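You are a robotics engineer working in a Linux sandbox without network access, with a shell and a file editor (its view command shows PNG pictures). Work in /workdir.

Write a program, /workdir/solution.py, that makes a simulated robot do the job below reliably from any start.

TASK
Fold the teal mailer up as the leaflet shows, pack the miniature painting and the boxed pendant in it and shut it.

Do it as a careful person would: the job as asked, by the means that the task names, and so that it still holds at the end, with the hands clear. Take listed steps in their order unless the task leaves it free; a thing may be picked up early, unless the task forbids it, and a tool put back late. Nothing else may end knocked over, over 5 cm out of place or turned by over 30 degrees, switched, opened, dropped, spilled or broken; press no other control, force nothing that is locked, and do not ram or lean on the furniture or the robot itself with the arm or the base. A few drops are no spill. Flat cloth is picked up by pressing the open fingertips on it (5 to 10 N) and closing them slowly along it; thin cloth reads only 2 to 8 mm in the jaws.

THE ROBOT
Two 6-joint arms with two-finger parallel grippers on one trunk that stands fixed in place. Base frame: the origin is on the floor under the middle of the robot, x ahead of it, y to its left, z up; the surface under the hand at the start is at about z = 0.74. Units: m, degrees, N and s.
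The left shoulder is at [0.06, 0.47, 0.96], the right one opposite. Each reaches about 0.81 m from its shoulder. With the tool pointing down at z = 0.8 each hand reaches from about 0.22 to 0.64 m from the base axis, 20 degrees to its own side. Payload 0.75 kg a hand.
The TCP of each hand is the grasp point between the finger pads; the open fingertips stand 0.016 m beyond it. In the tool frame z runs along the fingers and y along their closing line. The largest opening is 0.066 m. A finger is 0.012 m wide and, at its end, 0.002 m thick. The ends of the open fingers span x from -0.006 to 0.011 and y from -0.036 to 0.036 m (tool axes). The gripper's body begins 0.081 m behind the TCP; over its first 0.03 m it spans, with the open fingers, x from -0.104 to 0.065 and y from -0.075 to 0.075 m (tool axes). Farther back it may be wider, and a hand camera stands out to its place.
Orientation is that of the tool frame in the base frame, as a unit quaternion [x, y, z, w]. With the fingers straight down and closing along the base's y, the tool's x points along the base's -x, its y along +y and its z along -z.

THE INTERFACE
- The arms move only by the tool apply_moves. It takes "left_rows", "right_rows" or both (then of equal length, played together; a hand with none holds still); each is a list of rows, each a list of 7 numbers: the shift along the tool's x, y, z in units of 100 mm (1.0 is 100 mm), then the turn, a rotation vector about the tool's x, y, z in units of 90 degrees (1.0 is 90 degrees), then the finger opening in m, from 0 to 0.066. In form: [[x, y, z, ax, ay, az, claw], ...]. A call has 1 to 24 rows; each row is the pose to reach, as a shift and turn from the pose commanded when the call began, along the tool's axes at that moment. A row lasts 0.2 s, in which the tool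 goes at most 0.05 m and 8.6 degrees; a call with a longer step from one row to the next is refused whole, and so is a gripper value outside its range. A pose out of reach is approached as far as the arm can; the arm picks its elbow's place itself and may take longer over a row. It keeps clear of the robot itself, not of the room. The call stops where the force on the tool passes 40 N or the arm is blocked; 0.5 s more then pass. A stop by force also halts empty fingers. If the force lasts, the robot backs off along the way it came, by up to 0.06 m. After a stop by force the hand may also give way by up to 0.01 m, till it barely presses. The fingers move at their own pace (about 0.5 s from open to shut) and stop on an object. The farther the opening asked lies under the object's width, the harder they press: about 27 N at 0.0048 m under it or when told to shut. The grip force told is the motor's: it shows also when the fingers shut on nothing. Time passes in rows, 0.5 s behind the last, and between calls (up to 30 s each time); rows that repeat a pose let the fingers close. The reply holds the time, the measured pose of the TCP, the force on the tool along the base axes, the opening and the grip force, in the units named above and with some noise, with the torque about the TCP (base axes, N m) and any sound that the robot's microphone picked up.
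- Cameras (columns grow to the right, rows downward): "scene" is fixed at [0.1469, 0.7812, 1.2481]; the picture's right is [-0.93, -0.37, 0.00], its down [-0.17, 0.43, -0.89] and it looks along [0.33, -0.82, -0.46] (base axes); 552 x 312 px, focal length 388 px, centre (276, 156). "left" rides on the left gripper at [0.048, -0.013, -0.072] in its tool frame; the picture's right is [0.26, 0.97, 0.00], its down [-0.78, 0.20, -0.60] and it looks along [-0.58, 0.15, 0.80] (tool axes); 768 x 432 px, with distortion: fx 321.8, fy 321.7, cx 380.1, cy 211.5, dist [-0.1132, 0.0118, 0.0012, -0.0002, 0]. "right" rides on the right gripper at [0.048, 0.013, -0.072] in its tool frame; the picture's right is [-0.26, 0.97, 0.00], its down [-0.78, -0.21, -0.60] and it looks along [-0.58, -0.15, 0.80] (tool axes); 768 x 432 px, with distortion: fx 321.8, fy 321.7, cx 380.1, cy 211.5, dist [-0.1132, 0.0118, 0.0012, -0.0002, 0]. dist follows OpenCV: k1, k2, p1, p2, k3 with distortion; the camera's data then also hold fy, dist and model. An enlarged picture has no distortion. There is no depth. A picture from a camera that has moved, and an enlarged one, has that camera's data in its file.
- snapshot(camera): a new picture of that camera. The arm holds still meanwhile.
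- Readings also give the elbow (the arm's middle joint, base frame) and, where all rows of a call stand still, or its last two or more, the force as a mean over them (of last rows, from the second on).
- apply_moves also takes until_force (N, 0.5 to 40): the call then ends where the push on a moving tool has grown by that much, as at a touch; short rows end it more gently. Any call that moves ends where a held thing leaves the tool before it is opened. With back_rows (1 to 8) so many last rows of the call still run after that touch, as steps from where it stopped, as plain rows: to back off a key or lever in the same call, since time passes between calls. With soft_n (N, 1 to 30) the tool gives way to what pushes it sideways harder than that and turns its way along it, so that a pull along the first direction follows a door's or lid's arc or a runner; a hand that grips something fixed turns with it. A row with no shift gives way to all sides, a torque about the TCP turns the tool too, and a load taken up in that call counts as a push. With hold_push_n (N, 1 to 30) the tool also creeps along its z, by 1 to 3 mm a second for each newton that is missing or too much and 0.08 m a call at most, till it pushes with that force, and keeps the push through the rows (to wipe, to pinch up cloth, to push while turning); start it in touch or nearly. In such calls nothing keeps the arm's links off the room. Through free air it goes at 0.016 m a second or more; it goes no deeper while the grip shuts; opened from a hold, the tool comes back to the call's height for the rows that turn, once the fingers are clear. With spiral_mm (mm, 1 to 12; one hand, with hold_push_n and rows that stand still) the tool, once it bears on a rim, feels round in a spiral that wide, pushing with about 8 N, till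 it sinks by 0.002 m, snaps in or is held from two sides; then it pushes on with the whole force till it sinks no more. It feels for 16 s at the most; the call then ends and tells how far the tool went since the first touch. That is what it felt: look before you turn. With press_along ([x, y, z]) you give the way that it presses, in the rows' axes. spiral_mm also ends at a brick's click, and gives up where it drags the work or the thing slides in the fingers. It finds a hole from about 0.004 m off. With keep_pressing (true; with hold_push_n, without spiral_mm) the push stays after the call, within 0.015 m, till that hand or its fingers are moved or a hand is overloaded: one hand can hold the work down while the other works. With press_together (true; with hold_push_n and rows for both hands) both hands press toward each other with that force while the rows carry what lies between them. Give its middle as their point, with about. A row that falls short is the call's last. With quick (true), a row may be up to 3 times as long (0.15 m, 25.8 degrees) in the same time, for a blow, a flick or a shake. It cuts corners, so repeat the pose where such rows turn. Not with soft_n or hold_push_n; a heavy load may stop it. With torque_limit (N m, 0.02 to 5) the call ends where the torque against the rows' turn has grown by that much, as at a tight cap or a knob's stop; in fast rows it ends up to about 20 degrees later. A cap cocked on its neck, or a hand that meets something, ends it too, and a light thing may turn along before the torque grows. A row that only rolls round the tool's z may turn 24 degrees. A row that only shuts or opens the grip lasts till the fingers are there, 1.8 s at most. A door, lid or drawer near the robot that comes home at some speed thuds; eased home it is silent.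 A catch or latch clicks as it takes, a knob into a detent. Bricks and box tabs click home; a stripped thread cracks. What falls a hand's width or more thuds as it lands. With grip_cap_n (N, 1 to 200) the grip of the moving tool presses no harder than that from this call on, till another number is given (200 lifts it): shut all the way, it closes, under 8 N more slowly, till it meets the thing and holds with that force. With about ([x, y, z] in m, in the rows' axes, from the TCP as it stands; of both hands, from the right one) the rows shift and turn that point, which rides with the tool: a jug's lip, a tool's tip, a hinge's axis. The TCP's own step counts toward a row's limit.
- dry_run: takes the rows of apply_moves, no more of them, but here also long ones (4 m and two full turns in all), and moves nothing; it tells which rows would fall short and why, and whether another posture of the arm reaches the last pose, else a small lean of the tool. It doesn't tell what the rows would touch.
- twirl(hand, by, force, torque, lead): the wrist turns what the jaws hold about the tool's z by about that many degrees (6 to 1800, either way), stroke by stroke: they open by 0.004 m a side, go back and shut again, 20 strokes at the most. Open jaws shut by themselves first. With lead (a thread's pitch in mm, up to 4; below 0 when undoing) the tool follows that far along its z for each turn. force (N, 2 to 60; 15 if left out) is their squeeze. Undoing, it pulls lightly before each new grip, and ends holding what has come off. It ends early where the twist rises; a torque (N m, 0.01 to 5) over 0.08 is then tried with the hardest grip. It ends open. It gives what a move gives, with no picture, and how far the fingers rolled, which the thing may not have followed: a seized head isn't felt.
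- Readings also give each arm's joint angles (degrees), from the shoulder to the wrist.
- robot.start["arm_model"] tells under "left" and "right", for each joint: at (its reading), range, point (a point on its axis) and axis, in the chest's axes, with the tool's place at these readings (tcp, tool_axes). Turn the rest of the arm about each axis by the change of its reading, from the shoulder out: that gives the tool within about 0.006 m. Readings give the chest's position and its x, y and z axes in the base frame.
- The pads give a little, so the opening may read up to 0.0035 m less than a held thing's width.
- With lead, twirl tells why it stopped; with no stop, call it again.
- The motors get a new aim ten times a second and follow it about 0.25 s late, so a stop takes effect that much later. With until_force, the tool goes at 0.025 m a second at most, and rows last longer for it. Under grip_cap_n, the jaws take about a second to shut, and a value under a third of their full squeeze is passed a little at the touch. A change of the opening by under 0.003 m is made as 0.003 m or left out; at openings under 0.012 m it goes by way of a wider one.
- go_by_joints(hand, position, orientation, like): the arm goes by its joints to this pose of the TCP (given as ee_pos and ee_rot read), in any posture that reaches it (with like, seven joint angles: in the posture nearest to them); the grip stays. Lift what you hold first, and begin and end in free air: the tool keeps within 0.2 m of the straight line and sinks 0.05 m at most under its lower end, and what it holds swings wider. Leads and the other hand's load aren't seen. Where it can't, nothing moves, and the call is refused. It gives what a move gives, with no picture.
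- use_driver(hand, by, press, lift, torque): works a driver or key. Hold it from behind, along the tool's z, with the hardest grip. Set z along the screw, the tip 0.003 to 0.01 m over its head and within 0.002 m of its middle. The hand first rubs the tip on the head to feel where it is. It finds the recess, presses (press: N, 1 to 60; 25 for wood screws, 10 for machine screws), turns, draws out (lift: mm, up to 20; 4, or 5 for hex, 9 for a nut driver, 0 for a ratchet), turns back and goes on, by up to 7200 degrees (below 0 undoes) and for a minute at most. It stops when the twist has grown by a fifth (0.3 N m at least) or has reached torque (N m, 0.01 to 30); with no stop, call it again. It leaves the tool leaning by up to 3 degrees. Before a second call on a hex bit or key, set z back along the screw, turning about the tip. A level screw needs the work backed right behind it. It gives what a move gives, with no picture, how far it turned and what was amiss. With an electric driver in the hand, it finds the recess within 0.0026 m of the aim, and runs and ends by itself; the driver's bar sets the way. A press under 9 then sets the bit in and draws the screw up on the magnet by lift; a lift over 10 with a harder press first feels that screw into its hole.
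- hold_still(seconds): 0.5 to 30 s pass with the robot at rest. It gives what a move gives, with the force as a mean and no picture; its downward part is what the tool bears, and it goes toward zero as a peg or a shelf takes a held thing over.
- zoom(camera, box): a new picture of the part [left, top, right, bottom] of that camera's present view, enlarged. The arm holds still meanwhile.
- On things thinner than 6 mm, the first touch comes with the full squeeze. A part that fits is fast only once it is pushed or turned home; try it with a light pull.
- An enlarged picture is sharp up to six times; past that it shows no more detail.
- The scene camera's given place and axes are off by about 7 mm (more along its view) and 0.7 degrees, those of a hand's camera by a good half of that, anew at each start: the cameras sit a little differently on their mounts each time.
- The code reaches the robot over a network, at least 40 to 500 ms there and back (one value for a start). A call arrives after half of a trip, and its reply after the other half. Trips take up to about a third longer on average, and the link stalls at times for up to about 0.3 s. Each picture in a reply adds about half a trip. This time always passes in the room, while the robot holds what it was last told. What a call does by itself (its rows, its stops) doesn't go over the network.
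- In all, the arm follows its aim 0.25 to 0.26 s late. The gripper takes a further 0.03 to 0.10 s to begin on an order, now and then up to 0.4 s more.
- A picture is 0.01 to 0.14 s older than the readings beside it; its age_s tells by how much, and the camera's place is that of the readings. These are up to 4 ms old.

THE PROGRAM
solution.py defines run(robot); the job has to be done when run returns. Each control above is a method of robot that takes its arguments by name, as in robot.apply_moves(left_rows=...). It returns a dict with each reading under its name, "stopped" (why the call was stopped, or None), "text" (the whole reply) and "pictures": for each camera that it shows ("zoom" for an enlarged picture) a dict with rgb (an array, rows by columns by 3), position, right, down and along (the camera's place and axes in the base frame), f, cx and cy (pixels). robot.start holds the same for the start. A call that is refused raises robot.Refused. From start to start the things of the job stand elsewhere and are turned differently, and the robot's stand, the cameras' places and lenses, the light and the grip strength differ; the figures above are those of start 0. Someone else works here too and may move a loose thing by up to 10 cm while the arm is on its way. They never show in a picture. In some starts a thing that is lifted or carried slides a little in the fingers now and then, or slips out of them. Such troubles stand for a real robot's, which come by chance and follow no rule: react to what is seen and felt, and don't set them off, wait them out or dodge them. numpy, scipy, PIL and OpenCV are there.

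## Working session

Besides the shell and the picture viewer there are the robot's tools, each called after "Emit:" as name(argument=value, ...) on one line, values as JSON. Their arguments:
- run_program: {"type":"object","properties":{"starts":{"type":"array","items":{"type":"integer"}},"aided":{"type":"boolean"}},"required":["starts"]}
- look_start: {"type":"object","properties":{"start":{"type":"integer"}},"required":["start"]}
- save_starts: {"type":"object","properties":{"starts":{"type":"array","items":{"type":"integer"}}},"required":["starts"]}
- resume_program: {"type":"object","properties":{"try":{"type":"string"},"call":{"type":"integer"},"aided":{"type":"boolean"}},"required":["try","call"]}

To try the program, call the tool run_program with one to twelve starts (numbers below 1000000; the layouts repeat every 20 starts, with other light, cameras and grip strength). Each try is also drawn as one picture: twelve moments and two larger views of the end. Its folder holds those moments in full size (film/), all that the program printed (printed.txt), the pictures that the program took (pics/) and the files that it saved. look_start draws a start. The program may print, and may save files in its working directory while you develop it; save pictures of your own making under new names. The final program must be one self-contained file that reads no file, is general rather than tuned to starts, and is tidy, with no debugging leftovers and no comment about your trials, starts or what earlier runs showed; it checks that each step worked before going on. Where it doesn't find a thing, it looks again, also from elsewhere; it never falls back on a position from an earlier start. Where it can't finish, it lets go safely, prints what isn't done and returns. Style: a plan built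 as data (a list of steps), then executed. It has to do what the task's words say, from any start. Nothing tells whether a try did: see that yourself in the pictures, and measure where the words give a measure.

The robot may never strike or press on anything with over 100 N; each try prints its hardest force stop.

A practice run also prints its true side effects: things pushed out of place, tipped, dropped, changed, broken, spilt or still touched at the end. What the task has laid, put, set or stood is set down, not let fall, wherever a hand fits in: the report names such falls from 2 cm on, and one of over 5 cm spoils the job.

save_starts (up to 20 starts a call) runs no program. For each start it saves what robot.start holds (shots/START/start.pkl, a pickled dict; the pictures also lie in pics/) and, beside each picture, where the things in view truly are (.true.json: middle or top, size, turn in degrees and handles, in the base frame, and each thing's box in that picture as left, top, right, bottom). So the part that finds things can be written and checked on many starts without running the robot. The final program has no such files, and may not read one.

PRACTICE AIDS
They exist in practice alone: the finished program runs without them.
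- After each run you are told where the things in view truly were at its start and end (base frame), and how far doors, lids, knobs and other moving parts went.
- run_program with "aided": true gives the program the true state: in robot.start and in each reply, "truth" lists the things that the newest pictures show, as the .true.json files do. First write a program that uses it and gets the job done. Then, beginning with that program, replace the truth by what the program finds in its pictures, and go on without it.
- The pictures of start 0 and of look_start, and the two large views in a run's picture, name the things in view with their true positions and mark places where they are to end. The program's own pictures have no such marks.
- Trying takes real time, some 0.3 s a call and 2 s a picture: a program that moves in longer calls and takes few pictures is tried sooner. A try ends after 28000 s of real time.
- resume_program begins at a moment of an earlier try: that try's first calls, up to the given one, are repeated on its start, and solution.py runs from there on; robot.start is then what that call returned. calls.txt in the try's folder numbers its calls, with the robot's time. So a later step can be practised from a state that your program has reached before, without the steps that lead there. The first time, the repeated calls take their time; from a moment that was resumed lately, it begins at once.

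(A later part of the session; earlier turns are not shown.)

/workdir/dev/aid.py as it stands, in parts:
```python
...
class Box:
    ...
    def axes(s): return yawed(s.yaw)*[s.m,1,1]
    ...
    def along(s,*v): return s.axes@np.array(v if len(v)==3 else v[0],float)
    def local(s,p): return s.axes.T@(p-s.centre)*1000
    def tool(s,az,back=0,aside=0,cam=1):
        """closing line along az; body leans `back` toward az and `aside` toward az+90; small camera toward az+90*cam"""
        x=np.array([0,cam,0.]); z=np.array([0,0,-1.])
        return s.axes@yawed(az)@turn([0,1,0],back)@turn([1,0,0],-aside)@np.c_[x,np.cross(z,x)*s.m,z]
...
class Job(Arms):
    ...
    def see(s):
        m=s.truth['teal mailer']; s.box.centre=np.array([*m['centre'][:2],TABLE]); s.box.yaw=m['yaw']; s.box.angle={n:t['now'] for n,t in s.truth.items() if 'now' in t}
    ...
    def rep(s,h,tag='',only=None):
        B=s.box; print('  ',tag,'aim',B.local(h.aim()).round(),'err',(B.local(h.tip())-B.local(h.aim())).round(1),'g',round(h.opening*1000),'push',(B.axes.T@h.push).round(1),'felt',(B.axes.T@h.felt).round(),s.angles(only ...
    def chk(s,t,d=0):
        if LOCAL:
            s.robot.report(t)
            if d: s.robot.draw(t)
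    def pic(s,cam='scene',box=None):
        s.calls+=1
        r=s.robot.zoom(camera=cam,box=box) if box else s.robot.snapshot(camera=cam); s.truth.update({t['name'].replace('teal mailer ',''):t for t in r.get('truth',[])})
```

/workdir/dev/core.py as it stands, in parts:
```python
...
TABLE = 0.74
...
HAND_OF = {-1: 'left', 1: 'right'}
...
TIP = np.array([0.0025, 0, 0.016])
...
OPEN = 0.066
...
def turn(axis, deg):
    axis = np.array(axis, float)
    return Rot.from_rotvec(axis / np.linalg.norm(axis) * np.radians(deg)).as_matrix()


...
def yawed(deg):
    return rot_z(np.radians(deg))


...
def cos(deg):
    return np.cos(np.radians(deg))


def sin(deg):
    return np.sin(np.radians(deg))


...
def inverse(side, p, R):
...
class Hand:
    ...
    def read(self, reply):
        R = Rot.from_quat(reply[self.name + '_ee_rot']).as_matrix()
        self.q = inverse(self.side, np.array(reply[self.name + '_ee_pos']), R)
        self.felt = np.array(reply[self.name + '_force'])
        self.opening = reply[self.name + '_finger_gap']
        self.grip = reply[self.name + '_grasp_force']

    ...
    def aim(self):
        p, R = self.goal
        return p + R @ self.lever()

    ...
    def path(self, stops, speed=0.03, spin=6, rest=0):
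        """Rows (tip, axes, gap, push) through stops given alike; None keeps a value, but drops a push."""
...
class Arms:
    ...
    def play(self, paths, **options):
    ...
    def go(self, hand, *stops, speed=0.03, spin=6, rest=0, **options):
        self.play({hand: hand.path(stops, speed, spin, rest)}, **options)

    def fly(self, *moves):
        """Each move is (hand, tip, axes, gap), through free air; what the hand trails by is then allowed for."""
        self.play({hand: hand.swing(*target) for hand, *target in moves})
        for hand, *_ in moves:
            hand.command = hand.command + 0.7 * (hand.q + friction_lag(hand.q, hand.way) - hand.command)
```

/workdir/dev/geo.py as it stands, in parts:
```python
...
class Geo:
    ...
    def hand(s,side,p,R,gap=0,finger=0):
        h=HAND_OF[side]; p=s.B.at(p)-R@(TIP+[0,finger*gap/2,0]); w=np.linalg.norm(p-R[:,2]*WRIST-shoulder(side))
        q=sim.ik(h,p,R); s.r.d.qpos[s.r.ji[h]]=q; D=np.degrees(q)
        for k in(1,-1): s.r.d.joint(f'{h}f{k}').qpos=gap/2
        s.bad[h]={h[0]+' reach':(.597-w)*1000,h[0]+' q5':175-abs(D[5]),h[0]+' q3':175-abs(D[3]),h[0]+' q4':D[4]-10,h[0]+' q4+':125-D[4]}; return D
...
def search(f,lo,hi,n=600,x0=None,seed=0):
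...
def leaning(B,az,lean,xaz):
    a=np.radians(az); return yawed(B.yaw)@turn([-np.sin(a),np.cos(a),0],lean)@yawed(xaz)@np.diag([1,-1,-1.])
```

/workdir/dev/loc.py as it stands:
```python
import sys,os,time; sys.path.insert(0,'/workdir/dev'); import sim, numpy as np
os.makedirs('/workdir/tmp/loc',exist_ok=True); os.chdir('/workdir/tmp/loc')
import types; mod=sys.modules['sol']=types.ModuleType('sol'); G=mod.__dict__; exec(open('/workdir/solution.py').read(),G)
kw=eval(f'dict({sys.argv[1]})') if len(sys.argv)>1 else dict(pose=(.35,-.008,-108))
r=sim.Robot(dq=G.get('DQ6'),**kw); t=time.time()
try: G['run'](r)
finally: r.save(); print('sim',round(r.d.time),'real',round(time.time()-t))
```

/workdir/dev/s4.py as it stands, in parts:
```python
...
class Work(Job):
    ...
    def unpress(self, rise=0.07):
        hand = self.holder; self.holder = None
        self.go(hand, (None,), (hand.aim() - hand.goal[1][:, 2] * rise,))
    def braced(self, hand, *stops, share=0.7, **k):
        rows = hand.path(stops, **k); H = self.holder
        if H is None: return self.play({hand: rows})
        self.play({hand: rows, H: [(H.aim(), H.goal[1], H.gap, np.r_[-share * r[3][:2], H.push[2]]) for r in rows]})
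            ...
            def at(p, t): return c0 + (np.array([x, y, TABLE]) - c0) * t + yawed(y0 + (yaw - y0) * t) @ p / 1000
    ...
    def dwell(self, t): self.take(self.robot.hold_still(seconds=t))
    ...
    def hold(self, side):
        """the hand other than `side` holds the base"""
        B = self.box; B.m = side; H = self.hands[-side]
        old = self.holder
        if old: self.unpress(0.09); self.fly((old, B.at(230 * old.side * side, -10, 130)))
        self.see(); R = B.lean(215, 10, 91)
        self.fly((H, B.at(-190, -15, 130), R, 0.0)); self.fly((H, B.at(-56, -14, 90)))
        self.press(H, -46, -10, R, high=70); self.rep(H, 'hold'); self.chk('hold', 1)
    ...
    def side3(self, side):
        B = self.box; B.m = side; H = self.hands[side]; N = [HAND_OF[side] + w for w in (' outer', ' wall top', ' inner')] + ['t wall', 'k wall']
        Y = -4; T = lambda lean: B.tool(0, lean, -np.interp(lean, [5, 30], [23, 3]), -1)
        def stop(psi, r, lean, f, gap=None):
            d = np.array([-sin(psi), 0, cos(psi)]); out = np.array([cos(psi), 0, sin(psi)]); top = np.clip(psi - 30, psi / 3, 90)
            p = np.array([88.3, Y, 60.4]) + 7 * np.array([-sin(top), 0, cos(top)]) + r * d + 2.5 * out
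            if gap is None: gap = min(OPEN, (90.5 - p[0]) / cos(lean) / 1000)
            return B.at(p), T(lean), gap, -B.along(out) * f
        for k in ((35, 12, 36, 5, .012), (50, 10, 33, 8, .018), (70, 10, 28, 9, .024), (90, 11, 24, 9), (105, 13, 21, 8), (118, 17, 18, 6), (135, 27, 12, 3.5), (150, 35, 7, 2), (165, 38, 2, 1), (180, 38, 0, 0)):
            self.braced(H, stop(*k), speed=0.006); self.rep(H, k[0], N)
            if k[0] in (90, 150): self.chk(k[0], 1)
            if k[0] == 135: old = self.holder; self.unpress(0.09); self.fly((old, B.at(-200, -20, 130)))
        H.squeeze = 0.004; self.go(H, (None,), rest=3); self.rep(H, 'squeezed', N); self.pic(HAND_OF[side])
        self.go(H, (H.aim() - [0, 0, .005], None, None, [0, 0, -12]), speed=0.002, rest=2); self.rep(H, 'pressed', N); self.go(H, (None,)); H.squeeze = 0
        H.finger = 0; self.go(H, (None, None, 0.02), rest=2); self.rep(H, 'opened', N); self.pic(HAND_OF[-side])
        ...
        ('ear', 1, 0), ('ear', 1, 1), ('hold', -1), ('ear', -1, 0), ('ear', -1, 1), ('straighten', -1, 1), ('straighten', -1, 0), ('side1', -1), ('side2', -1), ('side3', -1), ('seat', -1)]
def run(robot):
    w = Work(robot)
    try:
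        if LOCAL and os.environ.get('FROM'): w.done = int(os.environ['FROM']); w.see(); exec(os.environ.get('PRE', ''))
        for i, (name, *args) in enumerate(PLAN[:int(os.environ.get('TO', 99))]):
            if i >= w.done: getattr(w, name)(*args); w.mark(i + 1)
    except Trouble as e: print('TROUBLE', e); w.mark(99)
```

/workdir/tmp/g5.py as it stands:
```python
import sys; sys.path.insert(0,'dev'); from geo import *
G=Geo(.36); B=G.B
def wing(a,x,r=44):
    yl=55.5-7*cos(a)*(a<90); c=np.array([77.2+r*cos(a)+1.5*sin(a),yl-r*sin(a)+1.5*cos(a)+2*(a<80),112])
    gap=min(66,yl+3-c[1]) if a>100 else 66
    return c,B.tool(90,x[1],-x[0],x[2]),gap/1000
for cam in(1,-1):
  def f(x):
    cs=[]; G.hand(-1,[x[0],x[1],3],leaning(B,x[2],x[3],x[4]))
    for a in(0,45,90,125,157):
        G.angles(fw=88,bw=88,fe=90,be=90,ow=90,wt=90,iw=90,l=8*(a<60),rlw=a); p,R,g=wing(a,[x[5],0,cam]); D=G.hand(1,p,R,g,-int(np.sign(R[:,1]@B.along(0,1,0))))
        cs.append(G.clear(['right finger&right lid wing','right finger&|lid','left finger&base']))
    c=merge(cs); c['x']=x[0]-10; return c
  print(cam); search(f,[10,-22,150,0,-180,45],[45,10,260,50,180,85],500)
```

```bash
cd /workdir; python3 - <<'E'
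s=open('tmp/g5.py').read()
s=s.replace("G.hand(-1,[x[0],x[1],3],leaning(B,x[2],x[3],x[4]))","G.hand(-1,[x[0],x[1],3],B.tool(x[2],0,x[3],hc),.05)").replace("for cam in(1,-1):","for cam,hc in((1,1),(1,-1),(-1,1),(-1,-1)):").replace("c['x']=x[0]-10","c['x']=x[0]+25").replace("print(cam); search(f,[10,-22,150,0,-180,45],[45,10,260,50,180,85],500)","print(cam,hc); search(f,[-25,-22,-70,-35,0,55],[25,10,70,35,1,85],300)")
open('tmp/g6.py','w').write(s)
E
python3 tmp/g6.py
```

```text
1 1
3.6 [ -9.   1.  -2. -16.   0.  72.] ['left cam|lid 8', 'left rail|right lid wing 15', 'right finger1|tuck flap 15', 'x 16', 'left finger1|right lid wing 19', 'left rail|right finger-1 20']
1.1 [ -6.  -8.  -3. -12.   1.  74.] ['left finger-1|front wall 4', 'left cam|lid 10', 'left rail|right lid wing 16', 'right finger1|tuck flap 17', 'x 19', 'left finger1|right lid wing 20']
-2.5 [ 13. -18.   2.  -4.   1.  72.] ['left finger1|front wall 4', 'left rail|right lid wing 6', 'left rail|right finger-1 7', 'left motor|right lid wing 8', 'left finger1|right lid wing 11', 'left finger1|right finger-1 13']
1 -1
-11.6 [-17.   6.   1. -29.   0.  64.] ['left d405|lid -6', 'left finger1|front wall -5', 'left finger-1|front wall -4', 'left d405|tuck flap 1', 'right finger1|tuck flap 7', 'x 8']
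-13.1 [  1.  -8.  -0. -23.   1.  64.] ['left finger-1|front wall -7', 'left finger1|front wall -7', 'left d405|lid -6', 'left d405|tuck flap -0', 'right finger1|tuck flap 7', 'left cam|front wall 10']
-13.5 [ 24. -22. -62. -33.   1.  63.] ['left finger-1|front wall -11', 'left cam|front wall -6', 'l q4 0', 'right cam|tuck flap 9', 'left rail|front wall 11', 'left rail|left wall top 12']
-1 1
3.4 [ -9.   1.  -2. -16.   0.  72.] ['left cam|lid 8', 'right finger-1|tuck flap 12', 'left rail|right lid wing 15', 'x 16', 'left finger1|right lid wing 19', 'left rail|right finger1 20']
2.7 [ -6.  -6.   1. -10.   1.  71.] ['left cam|lid 7', 'left rail|right lid wing 9', 'left rail|right finger1 14', 'left finger1|right lid wing 14', 'x 19', 'left finger1|right finger1 20']
-2.3 [ 13. -18.   2.  -4.   1.  72.] ['left finger1|front wall 4', 'left rail|right lid wing 6', 'left rail|right finger1 7', 'left motor|right lid wing 8', 'left finger1|right lid wing 11', 'left finger1|right finger1 13']
-1 -1
-11.3 [-14.   7.  -0. -30.   1.  64.] ['left finger-1|front wall -5', 'left d405|lid -5', 'left finger1|front wall -5', 'left d405|tuck flap 1', 'right finger-1|tuck flap 4', 'x 11']
-13.2 [  1.  -9.   0. -22.   1.  64.] ['left finger1|front wall -7', 'left finger-1|front wall -7', 'left d405|lid -7', 'left d405|tuck flap -1', 'left d405|right lid wing 7', 'left cam|front wall 10']
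-13.4 [ 23. -22. -61. -33.   1.  62.] ['left finger-1|front wall -12', 'left cam|front wall -5', 'l q4 1', 'left rail|left wall top 12', 'right finger-1|tuck flap 13', 'left d405|right lid wing 13']
```

```bash
cd /workdir; python3 - <<'E'
s=open('dev/s4.py').read()
i=s.index("        H.squeeze = 0.004"); j=s.index("def run(robot)")
s=s[:i]+'''        H.squeeze = 0.004; self.go(H, (None,), rest=2); self.rep(H, 'squeezed', N); H.squeeze = 0
        H.finger = 0; self.go(H, (None, None, 0.04), rest=2); self.rep(H, 'opened', N)
    def seat(self, side):
        B = self.box; B.m = side; H = self.hands[side]; N = [HAND_OF[side] + w for w in (' outer', ' wall top', ' inner')] + ['t wall', 'k wall']
        self.go(H, (H.aim() + [0, 0, .06],), speed=0.015); self.see()
        self.fly((H, B.at(83, -4, 74), B.tool(0, 0, -20, -1), 0.0))
        self.go(H, (B.at(83, -4, 64),), speed=0.004); self.rep(H, 'on', N)
        self.go(H, (None, None, None, [0, 0, -14]), rest=1); self.rep(H, 14, N)
        self.go(H, (None,), (H.aim() + B.along(0.02, -.02, .05),)); self.chk('seated')
    def wing(self, side):
        B = self.box; B.m = side; H = self.hands[side]; G = self.hands[-side]; N = ['lid']; self.see()
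        self.fly((H, B.at(230, 0, 170)))
        R = B.tool(0, 0, -17, 1); G.finger = 0
        self.fly((G, B.at(-130, -40, 150), R, 0.05)); self.fly((G, B.at(-9, -24, 90))); self.fly((G, B.at(-9, -3, 12)))
        self.go(G, (B.at(-9, 0, 3),), speed=0.005); self.go(G, (None, None, None, [0, 0, -24]), rest=1); self.holder = G; self.rep(G, 'hold', N); self.chk('hold'); self.see()
        yl = 51.6 + 58.8 * cos(B.angle['back wall']) + 52 * cos(B.angle['back wall'] + B.angle['lid'])
        R = B.tool(90, 0, -72, 1); H.finger = -int(np.sign(R[:, 1] @ B.along(0, 1, 0)))
        def stop(a, f=3., r=44):
            out = np.array([sin(a), cos(a), 0]); flex = np.interp(a, [0, 15, 90, 120], [0, -7, 0, 2]) * f / 3
            p = np.array([77.2 + r * cos(a), yl + flex - r * sin(a) + np.interp(a, [0, 20, 60, 90], [4, 2, 2, 0]), 112]) + 1.5 * out
            return B.at(p), R, min(OPEN, (yl + np.interp(a, [90, 120], [25, 4]) - p[1]) / 1000), -B.along(out) * f
        self.fly((H, B.at(170, yl + 14, 125), R, OPEN)); self.fly((H, B.at(119, yl + 14, 112))); self.chk('at')
        for a in (0, 15, 35, 55, 75, 95, 115, 135): self.braced(H, stop(a), speed=0.008); self.rep(H, a, N)
        self.chk('135', 1)
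        gap = 3 + 52 * sin(23)
        self.go(H, (B.at(24, yl + 2 - gap, 112), None, gap / 1000), speed=0.008); self.rep(H, 'pinched', N); self.chk('pinched', 1)
        self.dwell(6); self.rep(H, 'dwell', N)
        self.go(H, *[stop(a, 0) for a in (135, 115, 100, 85)], speed=0.01); self.go(H, (B.at(130, 0, 125),)); self.rep(H, 'off', N); self.chk('off')
        self.go(G, (None,), (B.at(-9, -24, 90),), (B.at(-60, -50, 150),)); self.holder = None; self.chk('out')
    def pack(self, side, name, x):
        B = self.box; B.m = 1; H = self.hands[side]; H.finger = 0; self.see(); t = self.truth[name]
        self.fly((self.hands[-side], B.at(-230 * side, -10, 170)))
        R = B.tool(0, 0, -19, 1); c = np.array([*t['centre'][:2], TABLE + .006])
        options = [yawed(t['yaw'] - B.yaw + k) @ R for k in (0, 180)]
        P = min(options, key=lambda P: abs(inverse(side, c - P @ TIP, P)[5] - inverse(side, B.at(x, 0, 30), R)[5]))
        self.fly((H, c + [0, 0, .1], P, OPEN)); self.fly((H, c + [0, 0, .03])); self.go(H, (c,), speed=0.008)
        H.squeeze = 0.008; self.go(H, (None, None, 0.051), rest=2); self.rep(H, 'grip', ['x']); self.chk('grip')
        self.go(H, (c + [0, 0, .09],), speed=0.02); self.fly((H, B.at(x * 2 + 60 * side, -70, 110), R)); self.fly((H, B.at(x, -30, 95))); self.fly((H, B.at(x, -4, 78))); self.chk('over')
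        self.go(H, (B.at(x, -3, 50),), (B.at(x, 3, 20),), speed=0.015); self.go(H, (B.at(x, 3, 9),), speed=0.004, rest=1); self.rep(H, 'down', ['x']); self.chk('down', 1)
        H.squeeze = 0; self.go(H, (None, None, 0.058), rest=2)
        self.go(H, (B.at(x, 0, 35),), (B.at(x, -25, 95),), (B.at(x + 60 * side, -50, 140),), speed=0.02); self.chk('out'); self.pic(); t = self.truth[name]; print(B.local(np.array(t['centre'])), t['yaw'] - B.yaw)
    def tuck(self):
        B = self.box; self.see(); bw, lid = B.angle['back wall'], B.angle['back wall'] + B.angle['lid']
        apex = np.array([0, 51.6 + 58.8 * cos(bw) + 99.5 * cos(lid), 1.5 + 58.8 * sin(bw) + 99.5 * sin(lid)])
        def stop(side, a, x, gap, down=0):
            B.m = side; T = turn([1, 0, 0], a + lid - 90)
            return B.at(apex + T @ [x, 0, 28]), B.axes @ T @ B.axes.T @ B.tool(90, 0, -90, 1), gap, [0, 0, -down]
        Hs = self.hands
        for h in Hs.values(): h.finger = 0
        self.fly(*[(h, *stop(s, 0, 150, .03)[:3]) for s, h in Hs.items()]); self.fly(*[(h, *stop(s, 0, 52, .03)[:3]) for s, h in Hs.items()]); self.chk('at')
        for h in Hs.values(): h.squeeze = 0.004
        self.play({h: h.path([stop(s, 0, 52, .003), stop(s, 0, 52, .003, 4)], rest=2) for s, h in Hs.items()}); self.rep(Hs[1], 'grip', ['lid', 'tuck'])
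        for b in (30, 60, 90, 108):
            self.play({h: h.path([stop(s, a, 52, .003, 4) for a in (b - 15, b)]) for s, h in Hs.items()}); self.rep(Hs[1], b, ['lid', 'tuck'])
        self.chk('rolled', 1); self.dwell(5)
        self.play({h: h.path([stop(s, a, 52, .003, 2) for a in (90, 75, 60)]) for s, h in Hs.items()})
        for h in Hs.values(): h.squeeze = 0
        self.play({h: h.path([stop(s, 60, 52, .018)], rest=2) + h.path([stop(s, 60, 52, .018), stop(s, 60, 150, .018)])[1:] for s, h in Hs.items()}); self.rep(Hs[1], 'off', ['lid', 'tuck']); self.chk('off')
    def shut(self, side):
        B = self.box; B.m = side; H = self.hands[side]; self.see(); bw = B.angle['back wall']; N = ['lid', 'tuck']
        self.fly((self.hands[-side], B.at(-230, -10, 190)))
        hinge = np.array([10, 51.6 + 58.8 * cos(bw), 1.5 + 58.8 * sin(bw)]); a0, t0 = bw + B.angle['lid'] - 90, B.angle['tuck flap']
        u = lambda a: np.array([0, -sin(a), cos(a)]); n = lambda a: np.array([0, cos(a), sin(a)])
        T = lambda lean: B.tool(90, -lean, -20, 1)
        front = -int(np.sign(T(0)[:, 1] @ B.along(0, 1, 0))); H.finger = front
        def stop(a, t, lean, slack=0, f=0, r=38):
            arm = r * u(a + t) + 1.5 * n(a + t); gap = (1.5 - arm @ n(a)) / cos(a - lean)
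            return B.at(hinge + 99.5 * u(a) + arm), T(lean), min(OPEN, (gap + slack) / 1000), -B.along(n(a + t)) * f
        p, R, *_ = stop(a0, t0, 0)
        self.fly((H, B.at(150, 10, 250), R, OPEN)); self.fly((H, p + [0, 0, .04])); self.fly((H, p + [0, 0, .008])); self.chk('at')
        for k in ((a0 + 3, t0 + 10, 0, 30, 1), (a0 + 8, 85, 0, 20, 3), (15, 100, 0, 5, 4), (20, 110, 2, 0, 5), (35, 110, 10, 0, 4), (50, 110, 19, 0, 4), (58, 110, 23, 0, 4), (64, 108, 25, 0, 4)):
            self.go(H, stop(*k), speed=0.008); self.rep(H, k[:2], N)
            if k[0] in (20, 64): self.chk(k[0], 1)
        p = H.aim() - front * H.goal[1][:, 1] * H.gap; H.finger = -front; s0 = (B.local(p) - hinge) @ u(64)
        on = lambda a, s, lean, f: (B.at(hinge + s * u(a) + 1.5 * n(a)), T(lean), OPEN, -B.along(n(a)) * f)
        self.go(H, on(65, s0, 25, 3), rest=1); self.rep(H, 'opened', N)
        for k in ((75, s0, 18, 4), (85, s0, 10, 5), (90, s0, 5, 6), (90, s0, 5, 12)): self.go(H, on(*k), speed=0.005); self.rep(H, k[0], N)
        self.chk('shut', 1); self.go(H, (None,), (H.aim() + [0, 0, .08],), speed=0.01); self.dwell(3); self.pic(); self.pic(HAND_OF[side]); self.rep(H, 'off')
PLAN = [('drag', 0.355, 0.0, -90), ('front1',), ('front2',), ('back1',), ('back2',), ('back3',),
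        ('ear', 1, 0), ('ear', 1, 1), ('hold', -1), ('ear', -1, 0), ('ear', -1, 1), ('straighten', -1, 1), ('straighten', -1, 0), ('side1', -1), ('side2', -1), ('side3', -1), ('seat', -1),
        ('hold', 1), ('side1', 1), ('side2', 1), ('side3', 1), ('seat', 1), ('wing', 1), ('wing', -1), ('pack', -1, 'miniature painting', -31), ('pack', 1, 'boxed pendant', 31), ('tuck',), ('shut', 1)]
'''+s[j:]
s=s.replace("        if old: self.unpress(0.09); self.fly((old, B.at(230 * old.side * side, -10, 130)))","        if old: self.unpress(0.09)\n        self.fly((self.hands[side], B.at(230, -10, 130)))")
open('dev/s4.py','w').write(s)
E
cat dev/core.py dev/aid.py dev/s4.py > solution.py
cat > tmp/latch.txt <<'E'
E
SOFT=.9 FROM=22 TO=24 python3 dev/loc.py "pose=(.36,0,-91),angles={'front wall':88,'back wall':88,'ear':90,'outer wall':90,'wall top':90,'inner wall':90}"
```

```text
   hold aim [-9. -0.  3.] err [ 0.8 -0.3  1.5] g 50 push [  0.   0. -24.] felt [-2. -2. 27.] [360.  -0.] y-91 t0 
    hold touch ['l:base'] near ['left cam|lid 18'] 
    at touch ['l:base'] near ['left cam|lid 18'] 
   0 aim [121.  61. 112.] err [-3.9 -6.9  0.4] g 19 push [ 0. -3.  0.] felt [-0.  0.  0.] [360.  -0.] y-91 t0 
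   15 aim [120.  41. 112.] err [-1.5 -2.3  0.7] g 39 push [-0.8 -2.9  0. ] felt [ 0.  2. -1.] [360.  -0.] y-91 t0 l=6 rlw=11
   35 aim [114.  29. 112.] err [2.7 2.8 0.9] g 52 push [-1.7 -2.5  0. ] felt [ 3.  3. -0.] [360.  -0.] y-91 t0 l=8 rlw=20
   55 aim [104.  19. 112.] err [4.5 5.2 1.4] g 61 push [-2.5 -1.7  0. ] felt [4. 2. 0.] [360.  -0.] y-91 t0 l=9 rlw=32
   75 aim [ 90.  13. 112.] err [2.  2.7 1.6] g 66 push [-2.9 -0.8  0. ] felt [4. 1. 1.] [360.  -0.] y-91 t0 l=6 rlw=68
   95 aim [ 75.  12. 112.] err [2.  3.8 2.7] g 65 push [-3.   0.3  0. ] felt [ 4. -0.  2.] [360.  -0.] y-91 t0 l=4 rlw=96
   115 aim [ 60.  17. 112.] err [4.6 7.5 1.7] g 46 push [-2.7  1.3  0. ] felt [ 4. -0.  1.] [360.  -0.] y-91 t0 rlw=119
   135 aim [ 47.  25. 112.] err [6.4 9.8 0.7] g 34 push [-2.1  2.1  0. ] felt [ 4. -0.  0.] [360.  -0.] y-91 t0 rlw=132
    135 touch ['l:base', 'r:right lid wing', 'r:lid'] near ['left cam|lid 6', 'left rail|right lid wing 7'] 
   pinched aim [ 24.  34. 112.] err [ 1.7  0.4 -2.1] g 24 push [0. 0. 0.] felt [ 2. -1. -1.] [360.  -0.] y-91 t0 l=2 rlw=156
    pinched touch ['l:base', 'r:lid', 'r:right lid wing'] near ['right cam|tuck flap 9', 'right cam|lid 15', 'right cam|right lid wing 16', 'left cam|lid 18'] 
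   dwell aim [ 24.  34. 112.] err [ 1.7  0.4 -2.1] g 24 push [0. 0. 0.] felt [ 2. -1. -1.] [360.  -0.] y-91 t0 l=2 rlw=156
   off aim [130.  -0. 125.] err [1.5 2.  0.9] g 66 push [0. 0. 0.] felt [0. 0. 0.] [360.  -2.] y-91 t0 rlw=93
    off touch ['l:base', 'r:lid', 'r:right lid wing'] near ['left rail|right finger-1 10', 'right cam|tuck flap 10', 'left finger1|right finger-1 13', 'left cam|lid 14', 'left rail|right lid wing 14'] 
    out touch ['l:base'] near ['left rail|right lid wing 16', 'left cam|lid 18'] 
== step 23 done, call 23, t 44 [360.  -2.] y-91 t0 bw=88 fw=88 lbe=90 lfe=90 liw=90 low=90 lwt=90 rbe=90 rfe=90 riw=90 rlw=93 row=90 rwt=90
   hold aim [-9. -0.  3.] err [ 0.8 -0.2  1.5] g 50 push [  0.   0. -24.] felt [-2. -2. 26.] [361.  -2.] y-91 t0 rlw=93
    hold touch ['r:base'] near ['right rail|right lid wing 14', 'right cam|lid 18'] 
    at touch ['r:base'] near ['right rail|right lid wing 14', 'right cam|lid 18'] 
   0 aim [121.  61. 112.] err [-4.1 -6.6  1. ] g 19 push [-0. -3.  0.] felt [-0.  0.  0.] [361.  -2.] y-91 t0 rlw=93
   15 aim [120.  41. 112.] err [-1.7 -2.2  1.4] g 39 push [-0.8 -2.9  0. ] felt [ 0.  2. -1.] [361.  -2.] y-91 t0 llw=11 l=6 rlw=93
   35 aim [114.  29. 112.] err [3.1 3.4 1.6] g 52 push [-1.7 -2.5  0. ] felt [ 3.  3. -0.] [361.  -2.] y-91 t0 llw=18 l=8 rlw=93
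   55 aim [104.  19. 112.] err [5.  6.4 2.3] g 61 push [-2.5 -1.7  0. ] felt [4. 3. 0.] [361.  -2.] y-91 t0 llw=30 l=9 rlw=93
   75 aim [ 90.  13. 112.] err [3.8 5.5 3.3] g 66 push [-2.9 -0.8  0. ] felt [4. 1. 0.] [361.  -2.] y-91 t0 llw=64 l=5 rlw=93
   95 aim [ 75.  12. 112.] err [2.8 5.  3.4] g 65 push [-3.   0.3  0. ] felt [ 5. -0.  2.] [361.  -2.] y-91 t0 llw=95 l=3 rlw=93
   115 aim [ 60.  17. 112.] err [5.7 9.1 2.5] g 46 push [-2.7  1.3  0. ] felt [ 5. -0.  1.] [361.  -2.] y-91 t0 llw=118 rlw=93
   135 aim [ 47.  25. 112.] err [ 7.2 10.5  1.2] g 34 push [-2.1  2.1  0. ] felt [ 4. -1.  0.] [361.  -2.] y-91 t0 llw=132 rlw=93
    135 touch ['r:base', 'l:left lid wing', 'l:lid'] near ['right rail|right lid wing -0', 'right cam|lid 6', 'right rail|left lid wing 7'] 
   pinched aim [ 24.  34. 112.] err [ 2.2  1.  -1.8] g 24 push [0. 0. 0.] felt [ 2. -1. -1.] [361.  -2.] y-91 t0 llw=156 l=2 rlw=93
    pinched touch ['r:base', 'l:lid', 'l:left lid wing'] near ['left cam|tuck flap 9', 'right rail|right lid wing 15', 'left cam|lid 15', 'left cam|left lid wing 17', 'right cam|lid 19'] 
   dwell aim [ 24.  34. 112.] err [ 2.2  1.  -1.9] g 24 push [0. 0. 0.] felt [ 2. -1. -1.] [361.  -2.] y-91 t0 llw=156 l=2 rlw=93
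   off aim [130.   0. 125.] err [1.8 2.3 1.6] g 66 push [0. 0. 0.] felt [0. 0. 0.] [361.  -0.] y-91 t0 llw=93 rlw=93
    off touch ['r:base', 'l:lid', 'l:left lid wing'] near ['right rail|right lid wing 9', 'left finger1|right rail 10', 'left cam|tuck flap 10', 'left finger1|right finger-1 13', 'right rail|left lid wing 14'] 
    out touch ['r:base'] near ['right rail|right lid wing 14', 'right rail|left lid wing 16', 'right cam|lid 18'] 
== step 24 done, call 47, t 94 [361.  -0.] y-91 t0 bw=88 fw=88 lbe=90 lfe=90 liw=90 llw=93 low=90 lwt=90 rbe=90 rfe=90 riw=90 rlw=93 row=90 rwt=90
sim 94 real 7
```

```bash
cd /workdir; sed -i 's|return B.at(p), R, min(OPEN, (yl + np.interp(a, \[90, 120\], \[25, 4\]) - p\[1\]) / 1000), -B.along(out) \* f|return B.at(p), R, min(OPEN, (yl + np.interp(a, [90, 120], [25, 4]) - p[1]) / 1000), -B.along(out * [1, a < 90, 1]) * f|' dev/s4.py; cat dev/core.py dev/aid.py dev/s4.py > solution.py
SOFT=.9 FROM=24 python3 dev/loc.py "pose=(.36,0,-91),items=((.365,.304,-84),(.338,-.267,-91)),angles={'front wall':88,'back wall':88,'ear':90,'outer wall':90,'wall top':90,'inner wall':90,'lid wing':93}" | sed 's/bw=88 fw=88 lbe=90 lfe=90 liw=90//; s/rbe=90 rfe=90 riw=90//'
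```

```text
   grip aim [-304.   -0.    6.] err [-0.2 -0.2 -0.4] g 51 push [0. 0. 0.] felt [-0. -1.  2.] [360.   0.] y-91 t0 
    grip touch ['l:miniature painting'] near [] {'l -q4': -15.05}
    over touch ['l:miniature painting'] near [] 
   down aim [-31.   3.   9.] err [ 0.3 -0.6 -0.5] g 51 push [0. 0. 0.] felt [-0. -0. -0.] [360.  -0.] y-91 t0 
    down touch ['l:miniature painting'] near ['left cam|left lid wing 10', 'left rail|left lid wing 13', 'left motor|left lid wing 16', 'left cam|lid 17'] 
    out touch [] near ['left cam|left lid wing 11', 'left rail|left lid wing 13', 'left motor|left lid wing 16', 'left cam|lid 17'] 
[-30.6547   2.8654  11.5   ] -0.09999999999999432
== step 25 done, call 15, t 22 [360.  -0.] y-91 t0  llw=93 low=90 lwt=90  rlw=93 row=90 rwt=90
   grip aim [267. -17.   6.] err [ 0.1 -0.   0. ] g 52 push [0. 0. 0.] felt [-0.  0.  1.] [360.  -0.] y-91 t0 
    grip touch ['r:boxed pendant'] near [] 
    over touch ['r:boxed pendant'] near [] 
   down aim [31.  3.  9.] err [-0.3 -0.3 -0.1] g 52 push [0. 0. 0.] felt [ 0. -0. -0.] [360.   0.] y-91 t0 
    down touch ['r:boxed pendant'] near ['right cam|right lid wing 10', 'right rail|right lid wing 13', 'right motor|right lid wing 16', 'right cam|lid 17'] 
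    out touch [] near ['right cam|right lid wing 11', 'right rail|right lid wing 13', 'right motor|right lid wing 16', 'right cam|lid 17'] 
[30.7517  3.0372 12.    ] 0.09999999999999432
== step 26 done, call 30, t 44 [360.   0.] y-91 t0  llw=93 low=90 lwt=90  rlw=93 row=90 rwt=90
    at touch [] near [] 
   grip aim [ 52.  58. 188.] err [-0.8 -0.3 -6.1] g 1 push [ 0.  0. -4.] felt [-0. -1. -1.] [359.   0.] y-91 t0 llw=93 rlw=93
   30 aim [ 52.  44. 184.] err [ 1.  -0.1 -3.1] g -1 push [ 0.  0. -4.] felt [ 1. -1. -1.] [408.  -1.] y-91 t10 llw=93 l=10 rlw=93 tf=5
   60 aim [ 52.  33. 175.] err [ 2.   0.4 -4.9] g 0 push [ 0.  0. -4.] felt [ 0. -0. -4.] [471.  -2.] y-91 t30 llw=93 l=21 rlw=93 tf=5
   90 aim [ 52.  29. 161.] err [ 3.   0.9 -6.4] g 1 push [ 0.  0. -4.] felt [ 0. -0.  0.] [544.  -3.] y-91 t77 llw=93 l=7 rlw=93 tf=10
   108 aim [ 52.  30. 152.] err [ 4.   2.7 -6.2] g 0 push [ 0.  0. -4.] felt [ 3. -0. -1.] [565.  -3.] y-91 t93 llw=93 l=8 rlw=93 tf=12
    rolled touch ['l:tuck flap', 'r:tuck flap', 'r:lid', 'l:lid'] near [] 
sim 69 real 8/workdir/dev/sim.py:121: RuntimeWarning: invalid value encountered in arccos
  R=d.body(k).xmat.reshape(3,3); T.append(dict(name=n,centre=d.body(k).xpos.round(4).tolist(),yaw=round(np.degrees(np.arctan2(R[1,0],R[0,0])),1),tilt=round(np.degrees(np.arccos(min(1,R[2,2]))))))
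Traceback (most recent call last):
  File "/workdir/dev/loc.py", line 6, in <module>
    try: G['run'](r)
         ~~~~~~~~^^^
  File "<string>", line 530, in run
  File "<string>", line 498, in tuck
  File "<string>", line 347, in dwell
  File "/workdir/dev/sim.py", line 144, in hold_still
    def hold_still(s,seconds): s.step(int(seconds*500)); return s.reply()
                                                                ~~~~~~~^^
  File "/workdir/dev/sim.py", line 121, in reply
    R=d.body(k).xmat.reshape(3,3); T.append(dict(name=n,centre=d.body(k).xpos.round(4).tolist(),yaw=round(np.degrees(np.arctan2(R[1,0],R[0,0])),1),tilt=round(np.degrees(np.arccos(min(1,R[2,2]))))))
                                                                                                                                                        ~~~~~^^^^^^^^^^^^^^^^^^^^^^^^^^^^^^^^^^^^^^
ValueError: cannot convert float NaN to integer
```

```bash
cd /workdir; python3 - <<'E'
s=open('dev/s4.py').read()
s=s.replace("        self.play({h: h.path([stop(s, 0, 52, .003), stop(s, 0, 52, .003, 4)], rest=2) for s, h in Hs.items()}); self.rep(Hs[1], 'grip', ['lid', 'tuck'])",
"        self.play({h: h.path([stop(s, 0, 52, .003)], rest=3) for s, h in Hs.items()})\n        self.play({h: h.path([stop(s, 0, 52, .003, 7)], rest=1) for s, h in Hs.items()}); self.rep(Hs[1], 'grip', ['lid', 'tuck'])")
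s=s.replace("stop(s, a, 52, .003, 4) for a in (b - 15, b)","stop(s, a, 52, .003, 7) for a in (b - 15, b)").replace("stop(s, a, 52, .003, 2) for a in (90, 75, 60)]","stop(s, a, 52, .003, f) for a, f in ((90, 7), (75, 5), (60, 0))]")
open('dev/s4.py','w').write(s)
E
cat dev/core.py dev/aid.py dev/s4.py > solution.py
SOFT=.9 FROM=26 python3 dev/loc.py "pose=(.36,0,-91),items=((.36,.031,-91),(.36,-.031,-91)),angles={'front wall':88,'back wall':88,'ear':90,'outer wall':90,'wall top':90,'inner wall':90,'lid wing':93}" 2>&1 | sed 's/bw=88 fw=88 lbe=90 lfe=90 liw=90//; s/rbe=90 rfe=90 riw=90//' | tail -32
```

```text
/workdir/dev/sim.py:121: RuntimeWarning: invalid value encountered in arccos
  R=d.body(k).xmat.reshape(3,3); T.append(dict(name=n,centre=d.body(k).xpos.round(4).tolist(),yaw=round(np.degrees(np.arctan2(R[1,0],R[0,0])),1),tilt=round(np.degrees(np.arccos(min(1,R[2,2]))))))
    at touch [] near [] 
   grip aim [ 52.  58. 188.] err [ 0.  -0.1 -9.7] g 0 push [ 0.  0. -7.] felt [-2.  4. -0.] [356.   1.] y-92 t0 llw=93 rlw=93
   30 aim [ 52.  44. 184.] err [ 2.4  0.1 -7.9] g 0 push [ 0.  0. -7.] felt [-1. -1. -1.] [401.  -0.] y-91 t7 llw=93 l=11 rlw=93 tf=7
   60 aim [ 52.  33. 175.] err [  3.8   1.  -10.2] g 0 push [ 0.  0. -7.] felt [ 3. -1.  1.] [462.  -1.] y-92 t25 llw=93 l=26 rlw=93 tf=5
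   90 aim [ 52.  29. 161.] err [  4.9   0.8 -12.8] g 1 push [ 0.  0. -7.] felt [-0. -0.  0.] [539.  -1.] y-92 t74 llw=93 l=10 rlw=93 tf=10
   108 aim [ 52.  30. 152.] err [  4.9   1.1 -12.6] g 1 push [ 0.  0. -7.] felt [ 3.  0. -1.] [561.  -2.] y-93 t90 llw=93 l=11 rlw=93 tf=10
    rolled touch ['l:tuck flap', 'r:tuck flap', 'l:lid', 'r:lid'] near [] 
sim 21 real 5
Traceback (most recent call last):
  File "/workdir/dev/loc.py", line 6, in <module>
    try: G['run'](r)
         ~~~~~~~~^^^
  File "<string>", line 531, in run
  File "<string>", line 499, in tuck
  File "<string>", line 347, in dwell
  File "/workdir/dev/sim.py", line 144, in hold_still
    def hold_still(s,seconds): s.step(int(seconds*500)); return s.reply()
                                                                ~~~~~~~^^
  File "/workdir/dev/sim.py", line 121, in reply
    R=d.body(k).xmat.reshape(3,3); T.append(dict(name=n,centre=d.body(k).xpos.round(4).tolist(),yaw=round(np.degrees(np.arctan2(R[1,0],R[0,0])),1),tilt=round(np.degrees(np.arccos(min(1,R[2,2]))))))
                                                                                                                                                        ~~~~~^^^^^^^^^^^^^^^^^^^^^^^^^^^^^^^^^^^^^^
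ValueError: cannot convert float NaN to integer
```

```bash
cd /workdir; SOFT=.9 FROM=27 python3 dev/loc.py "pose=(.36,0,-91),items=((.36,.3,-91),(.36,-.3,-91)),angles={'front wall':88,'back wall':88,'ear':90,'outer wall':90,'wall top':90,'inner wall':90,'lid wing':93,'tuck flap':55}" 2>&1 | sed 's/bw=88 fw=88 lbe=90 lfe=90 liw=90//; s/rbe=90 rfe=90 riw=90//' | tail -32;  SOFT=.9 FROM=17 TO=22 python3 dev/loc.py "pose=(.36,0,-91),angles={'front wall':88,'back wall':88,'ear':90,'left outer wall':90,'left wall top':90,'left inner wall':90}" | grep touch
```

```text
    at touch [] near [] 
   (np.float64(1.0999999999999943), np.float64(65.0)) aim [ 10.  18. 177.] err [1.  0.9 4.4] g 65 push [ 0.  -0.4 -0.9] felt [0. 0. 0.] [360.   0.] y-91 t0 llw=93 rlw=93 tf=58
   (np.float64(6.099999999999994), 85) aim [ 10.   5. 160.] err [1.3 1.8 5. ] g 59 push [ 0.   0.1 -3. ] felt [ 1. -0.  3.] [360.   0.] y-91 t0 llw=93 l=6 rlw=93 tf=78
   (15, 100) aim [ 10.  -7. 142.] err [1.4 5.2 8. ] g 46 push [-0.   1.7 -3.6] felt [ 1. -1.  6.] [360.   0.] y-91 t0 llw=93 l=12 rlw=93 tf=97
   (20, 110) aim [ 10. -11. 130.] err [1.4 8.6 9.7] g 40 push [-0.   3.2 -3.8] felt [-0. -2.  7.] [360.   0.] y-91 t0 llw=93 l=15 rlw=93 tf=112
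    20 touch ['r:tuck flap'] near [] 
   (35, 110) aim [ 10. -27. 112.] err [ 2.4 10.8  8.7] g 42 push [ 0.   3.3 -2.3] felt [ 0. -2.  5.] [375.  -1.] y-90 t0 llw=93 l=31 rlw=93 tf=103
   (50, 110) aim [ 10. -37.  89.] err [ 2.6 12.4  8.4] g 45 push [-0.   3.8 -1.4] felt [-0. -1.  4.] [385.  -2.] y-91 t0 llw=93 l=49 rlw=93 tf=92
   (58, 110) aim [ 10. -40.  76.] err [ 3.7 13.3  5.9] g 46 push [ 0.   3.9 -0.8] felt [ 0. -1.  3.] [394.  -3.] y-91 t0 llw=93 l=61 rlw=93 tf=80
   (64, 108) aim [ 10. -43.  66.] err [ 3.8 13.7  6.1] g 49 push [ 0.   4.  -0.6] felt [ 0. -1.  3.] [396.  -3.] y-91 t0 llw=93 l=66 rlw=93 tf=76
    64 touch ['r:tuck flap', 'r:lid'] near [] {'r q5': 175.34}
   opened aim [10.  1. 86.] err [0.6 1.8 1.8] g 66 push [-0.  -1.3 -2.7] felt [0. 1. 3.] [384.   0.] y-92 t0 llw=93 l=70 rlw=93 tf=65
   75 aim [10. -2. 77.] err [0.6 0.9 0.4] g 66 push [ 0.  -1.  -3.9] felt [-0.  1.  3.] [382.   0.] y-92 t0 llw=93 l=78 rlw=93 tf=65
   85 aim [10. -4. 67.] err [0.7 1.9 2.2] g 66 push [ 0.  -0.4 -5. ] felt [ 1. -1.  6.] [382.  -0.] y-92 t0 llw=93 l=85 rlw=93 tf=60
   90 aim [10. -5. 62.] err [-0.6  3.2  6.3] g 66 push [ 0. -0. -6.] felt [ 3. -2. 11.] [383.   1.] y-92 t0 llw=93 l=85 rlw=93 tf=55
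   90 aim [10. -5. 62.] err [-0.6  3.1  5.5] g 66 push [  0.  -0. -12.] felt [ 1. -2. 16.] [383.   1.] y-92 t0 llw=93 l=86 rlw=93 tf=52
    shut touch ['r:lid', 'r:tuck flap'] near [] {'r q5': 178.41}
   off aim [ 10.  -5. 142.] err [2.  4.6 4.2] g 66 push [0. 0. 0.] felt [0. 0. 0.] [368.  -1.] y-95 t0 bw=90 fw=88 lbe=90 lfe=90 liw=90 llw=93 low=90 lwt=90 l=48  rlw=93 row=90 rwt=90 tf=65
== step 28 done, call 21, t 25 [368.  -1.] y-95 t0 bw=90 fw=88 lbe=90 lfe=90 liw=90 llw=93 low=90 lwt=90 l=48  rlw=93 row=90 rwt=90 tf=65
sim 25 real 2
    hold touch ['l:base'] near ['left cam|lid 9', 'left cam|left lid wing 10', 'left cam|tuck flap 12', 'left cam|left wall top 17', 'left cam|left outer wall 19'] 
    catch touch ['l:base', 'r:table', 'r:right inner wall'] near ['left cam|lid 9', 'left cam|left lid wing 10', 'left cam|left wall top 17', 'left cam|left outer wall 19', 'left cam|left inner wall 20'] 
    lifted touch ['l:base', 'r:right inner wall'] near ['left cam|lid 9', 'left cam|left lid wing 9', 'left cam|left wall top 17', 'left cam|left outer wall 19', 'left cam|left inner wall 20'] 
    pass 1 touch ['l:base', 'r:right inner wall'] near ['left cam|lid 9', 'left cam|left lid wing 9', 'left cam|left wall top 17', 'left cam|left outer wall 19', 'left cam|left inner wall 20'] 
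    low touch ['l:base'] near ['left cam|lid 9', 'left cam|left lid wing 9', 'left cam|left wall top 17', 'left cam|left outer wall 19', 'left cam|left inner wall 20'] 
    up touch ['l:base', 'r:right inner wall'] near ['left cam|lid 9', 'left cam|left lid wing 10', 'left cam|left wall top 17', 'left cam|left outer wall 19', 'left cam|left inner wall 20'] 
    90 touch ['l:base', 'r:right inner wall', 'r:right outer wall'] near ['left cam|lid 9', 'left cam|left lid wing 9', 'left cam|left wall top 17', 'left cam|left outer wall 19', 'left cam|left inner wall 20'] 
    150 touch ['l:base', 'r:right outer wall', 'r:right inner wall'] near ['right d405|tuck flap -0', 'right d405|lid 8', 'left cam|lid 9', 'left cam|left lid wing 9', 'left rail|right rail 12'] 
    seated touch ['r:right outer wall', 'r:right inner wall'] near ['right d405|tuck flap -0', 'right d405|lid 2', 'right d405|right lid wing 8'] 
```

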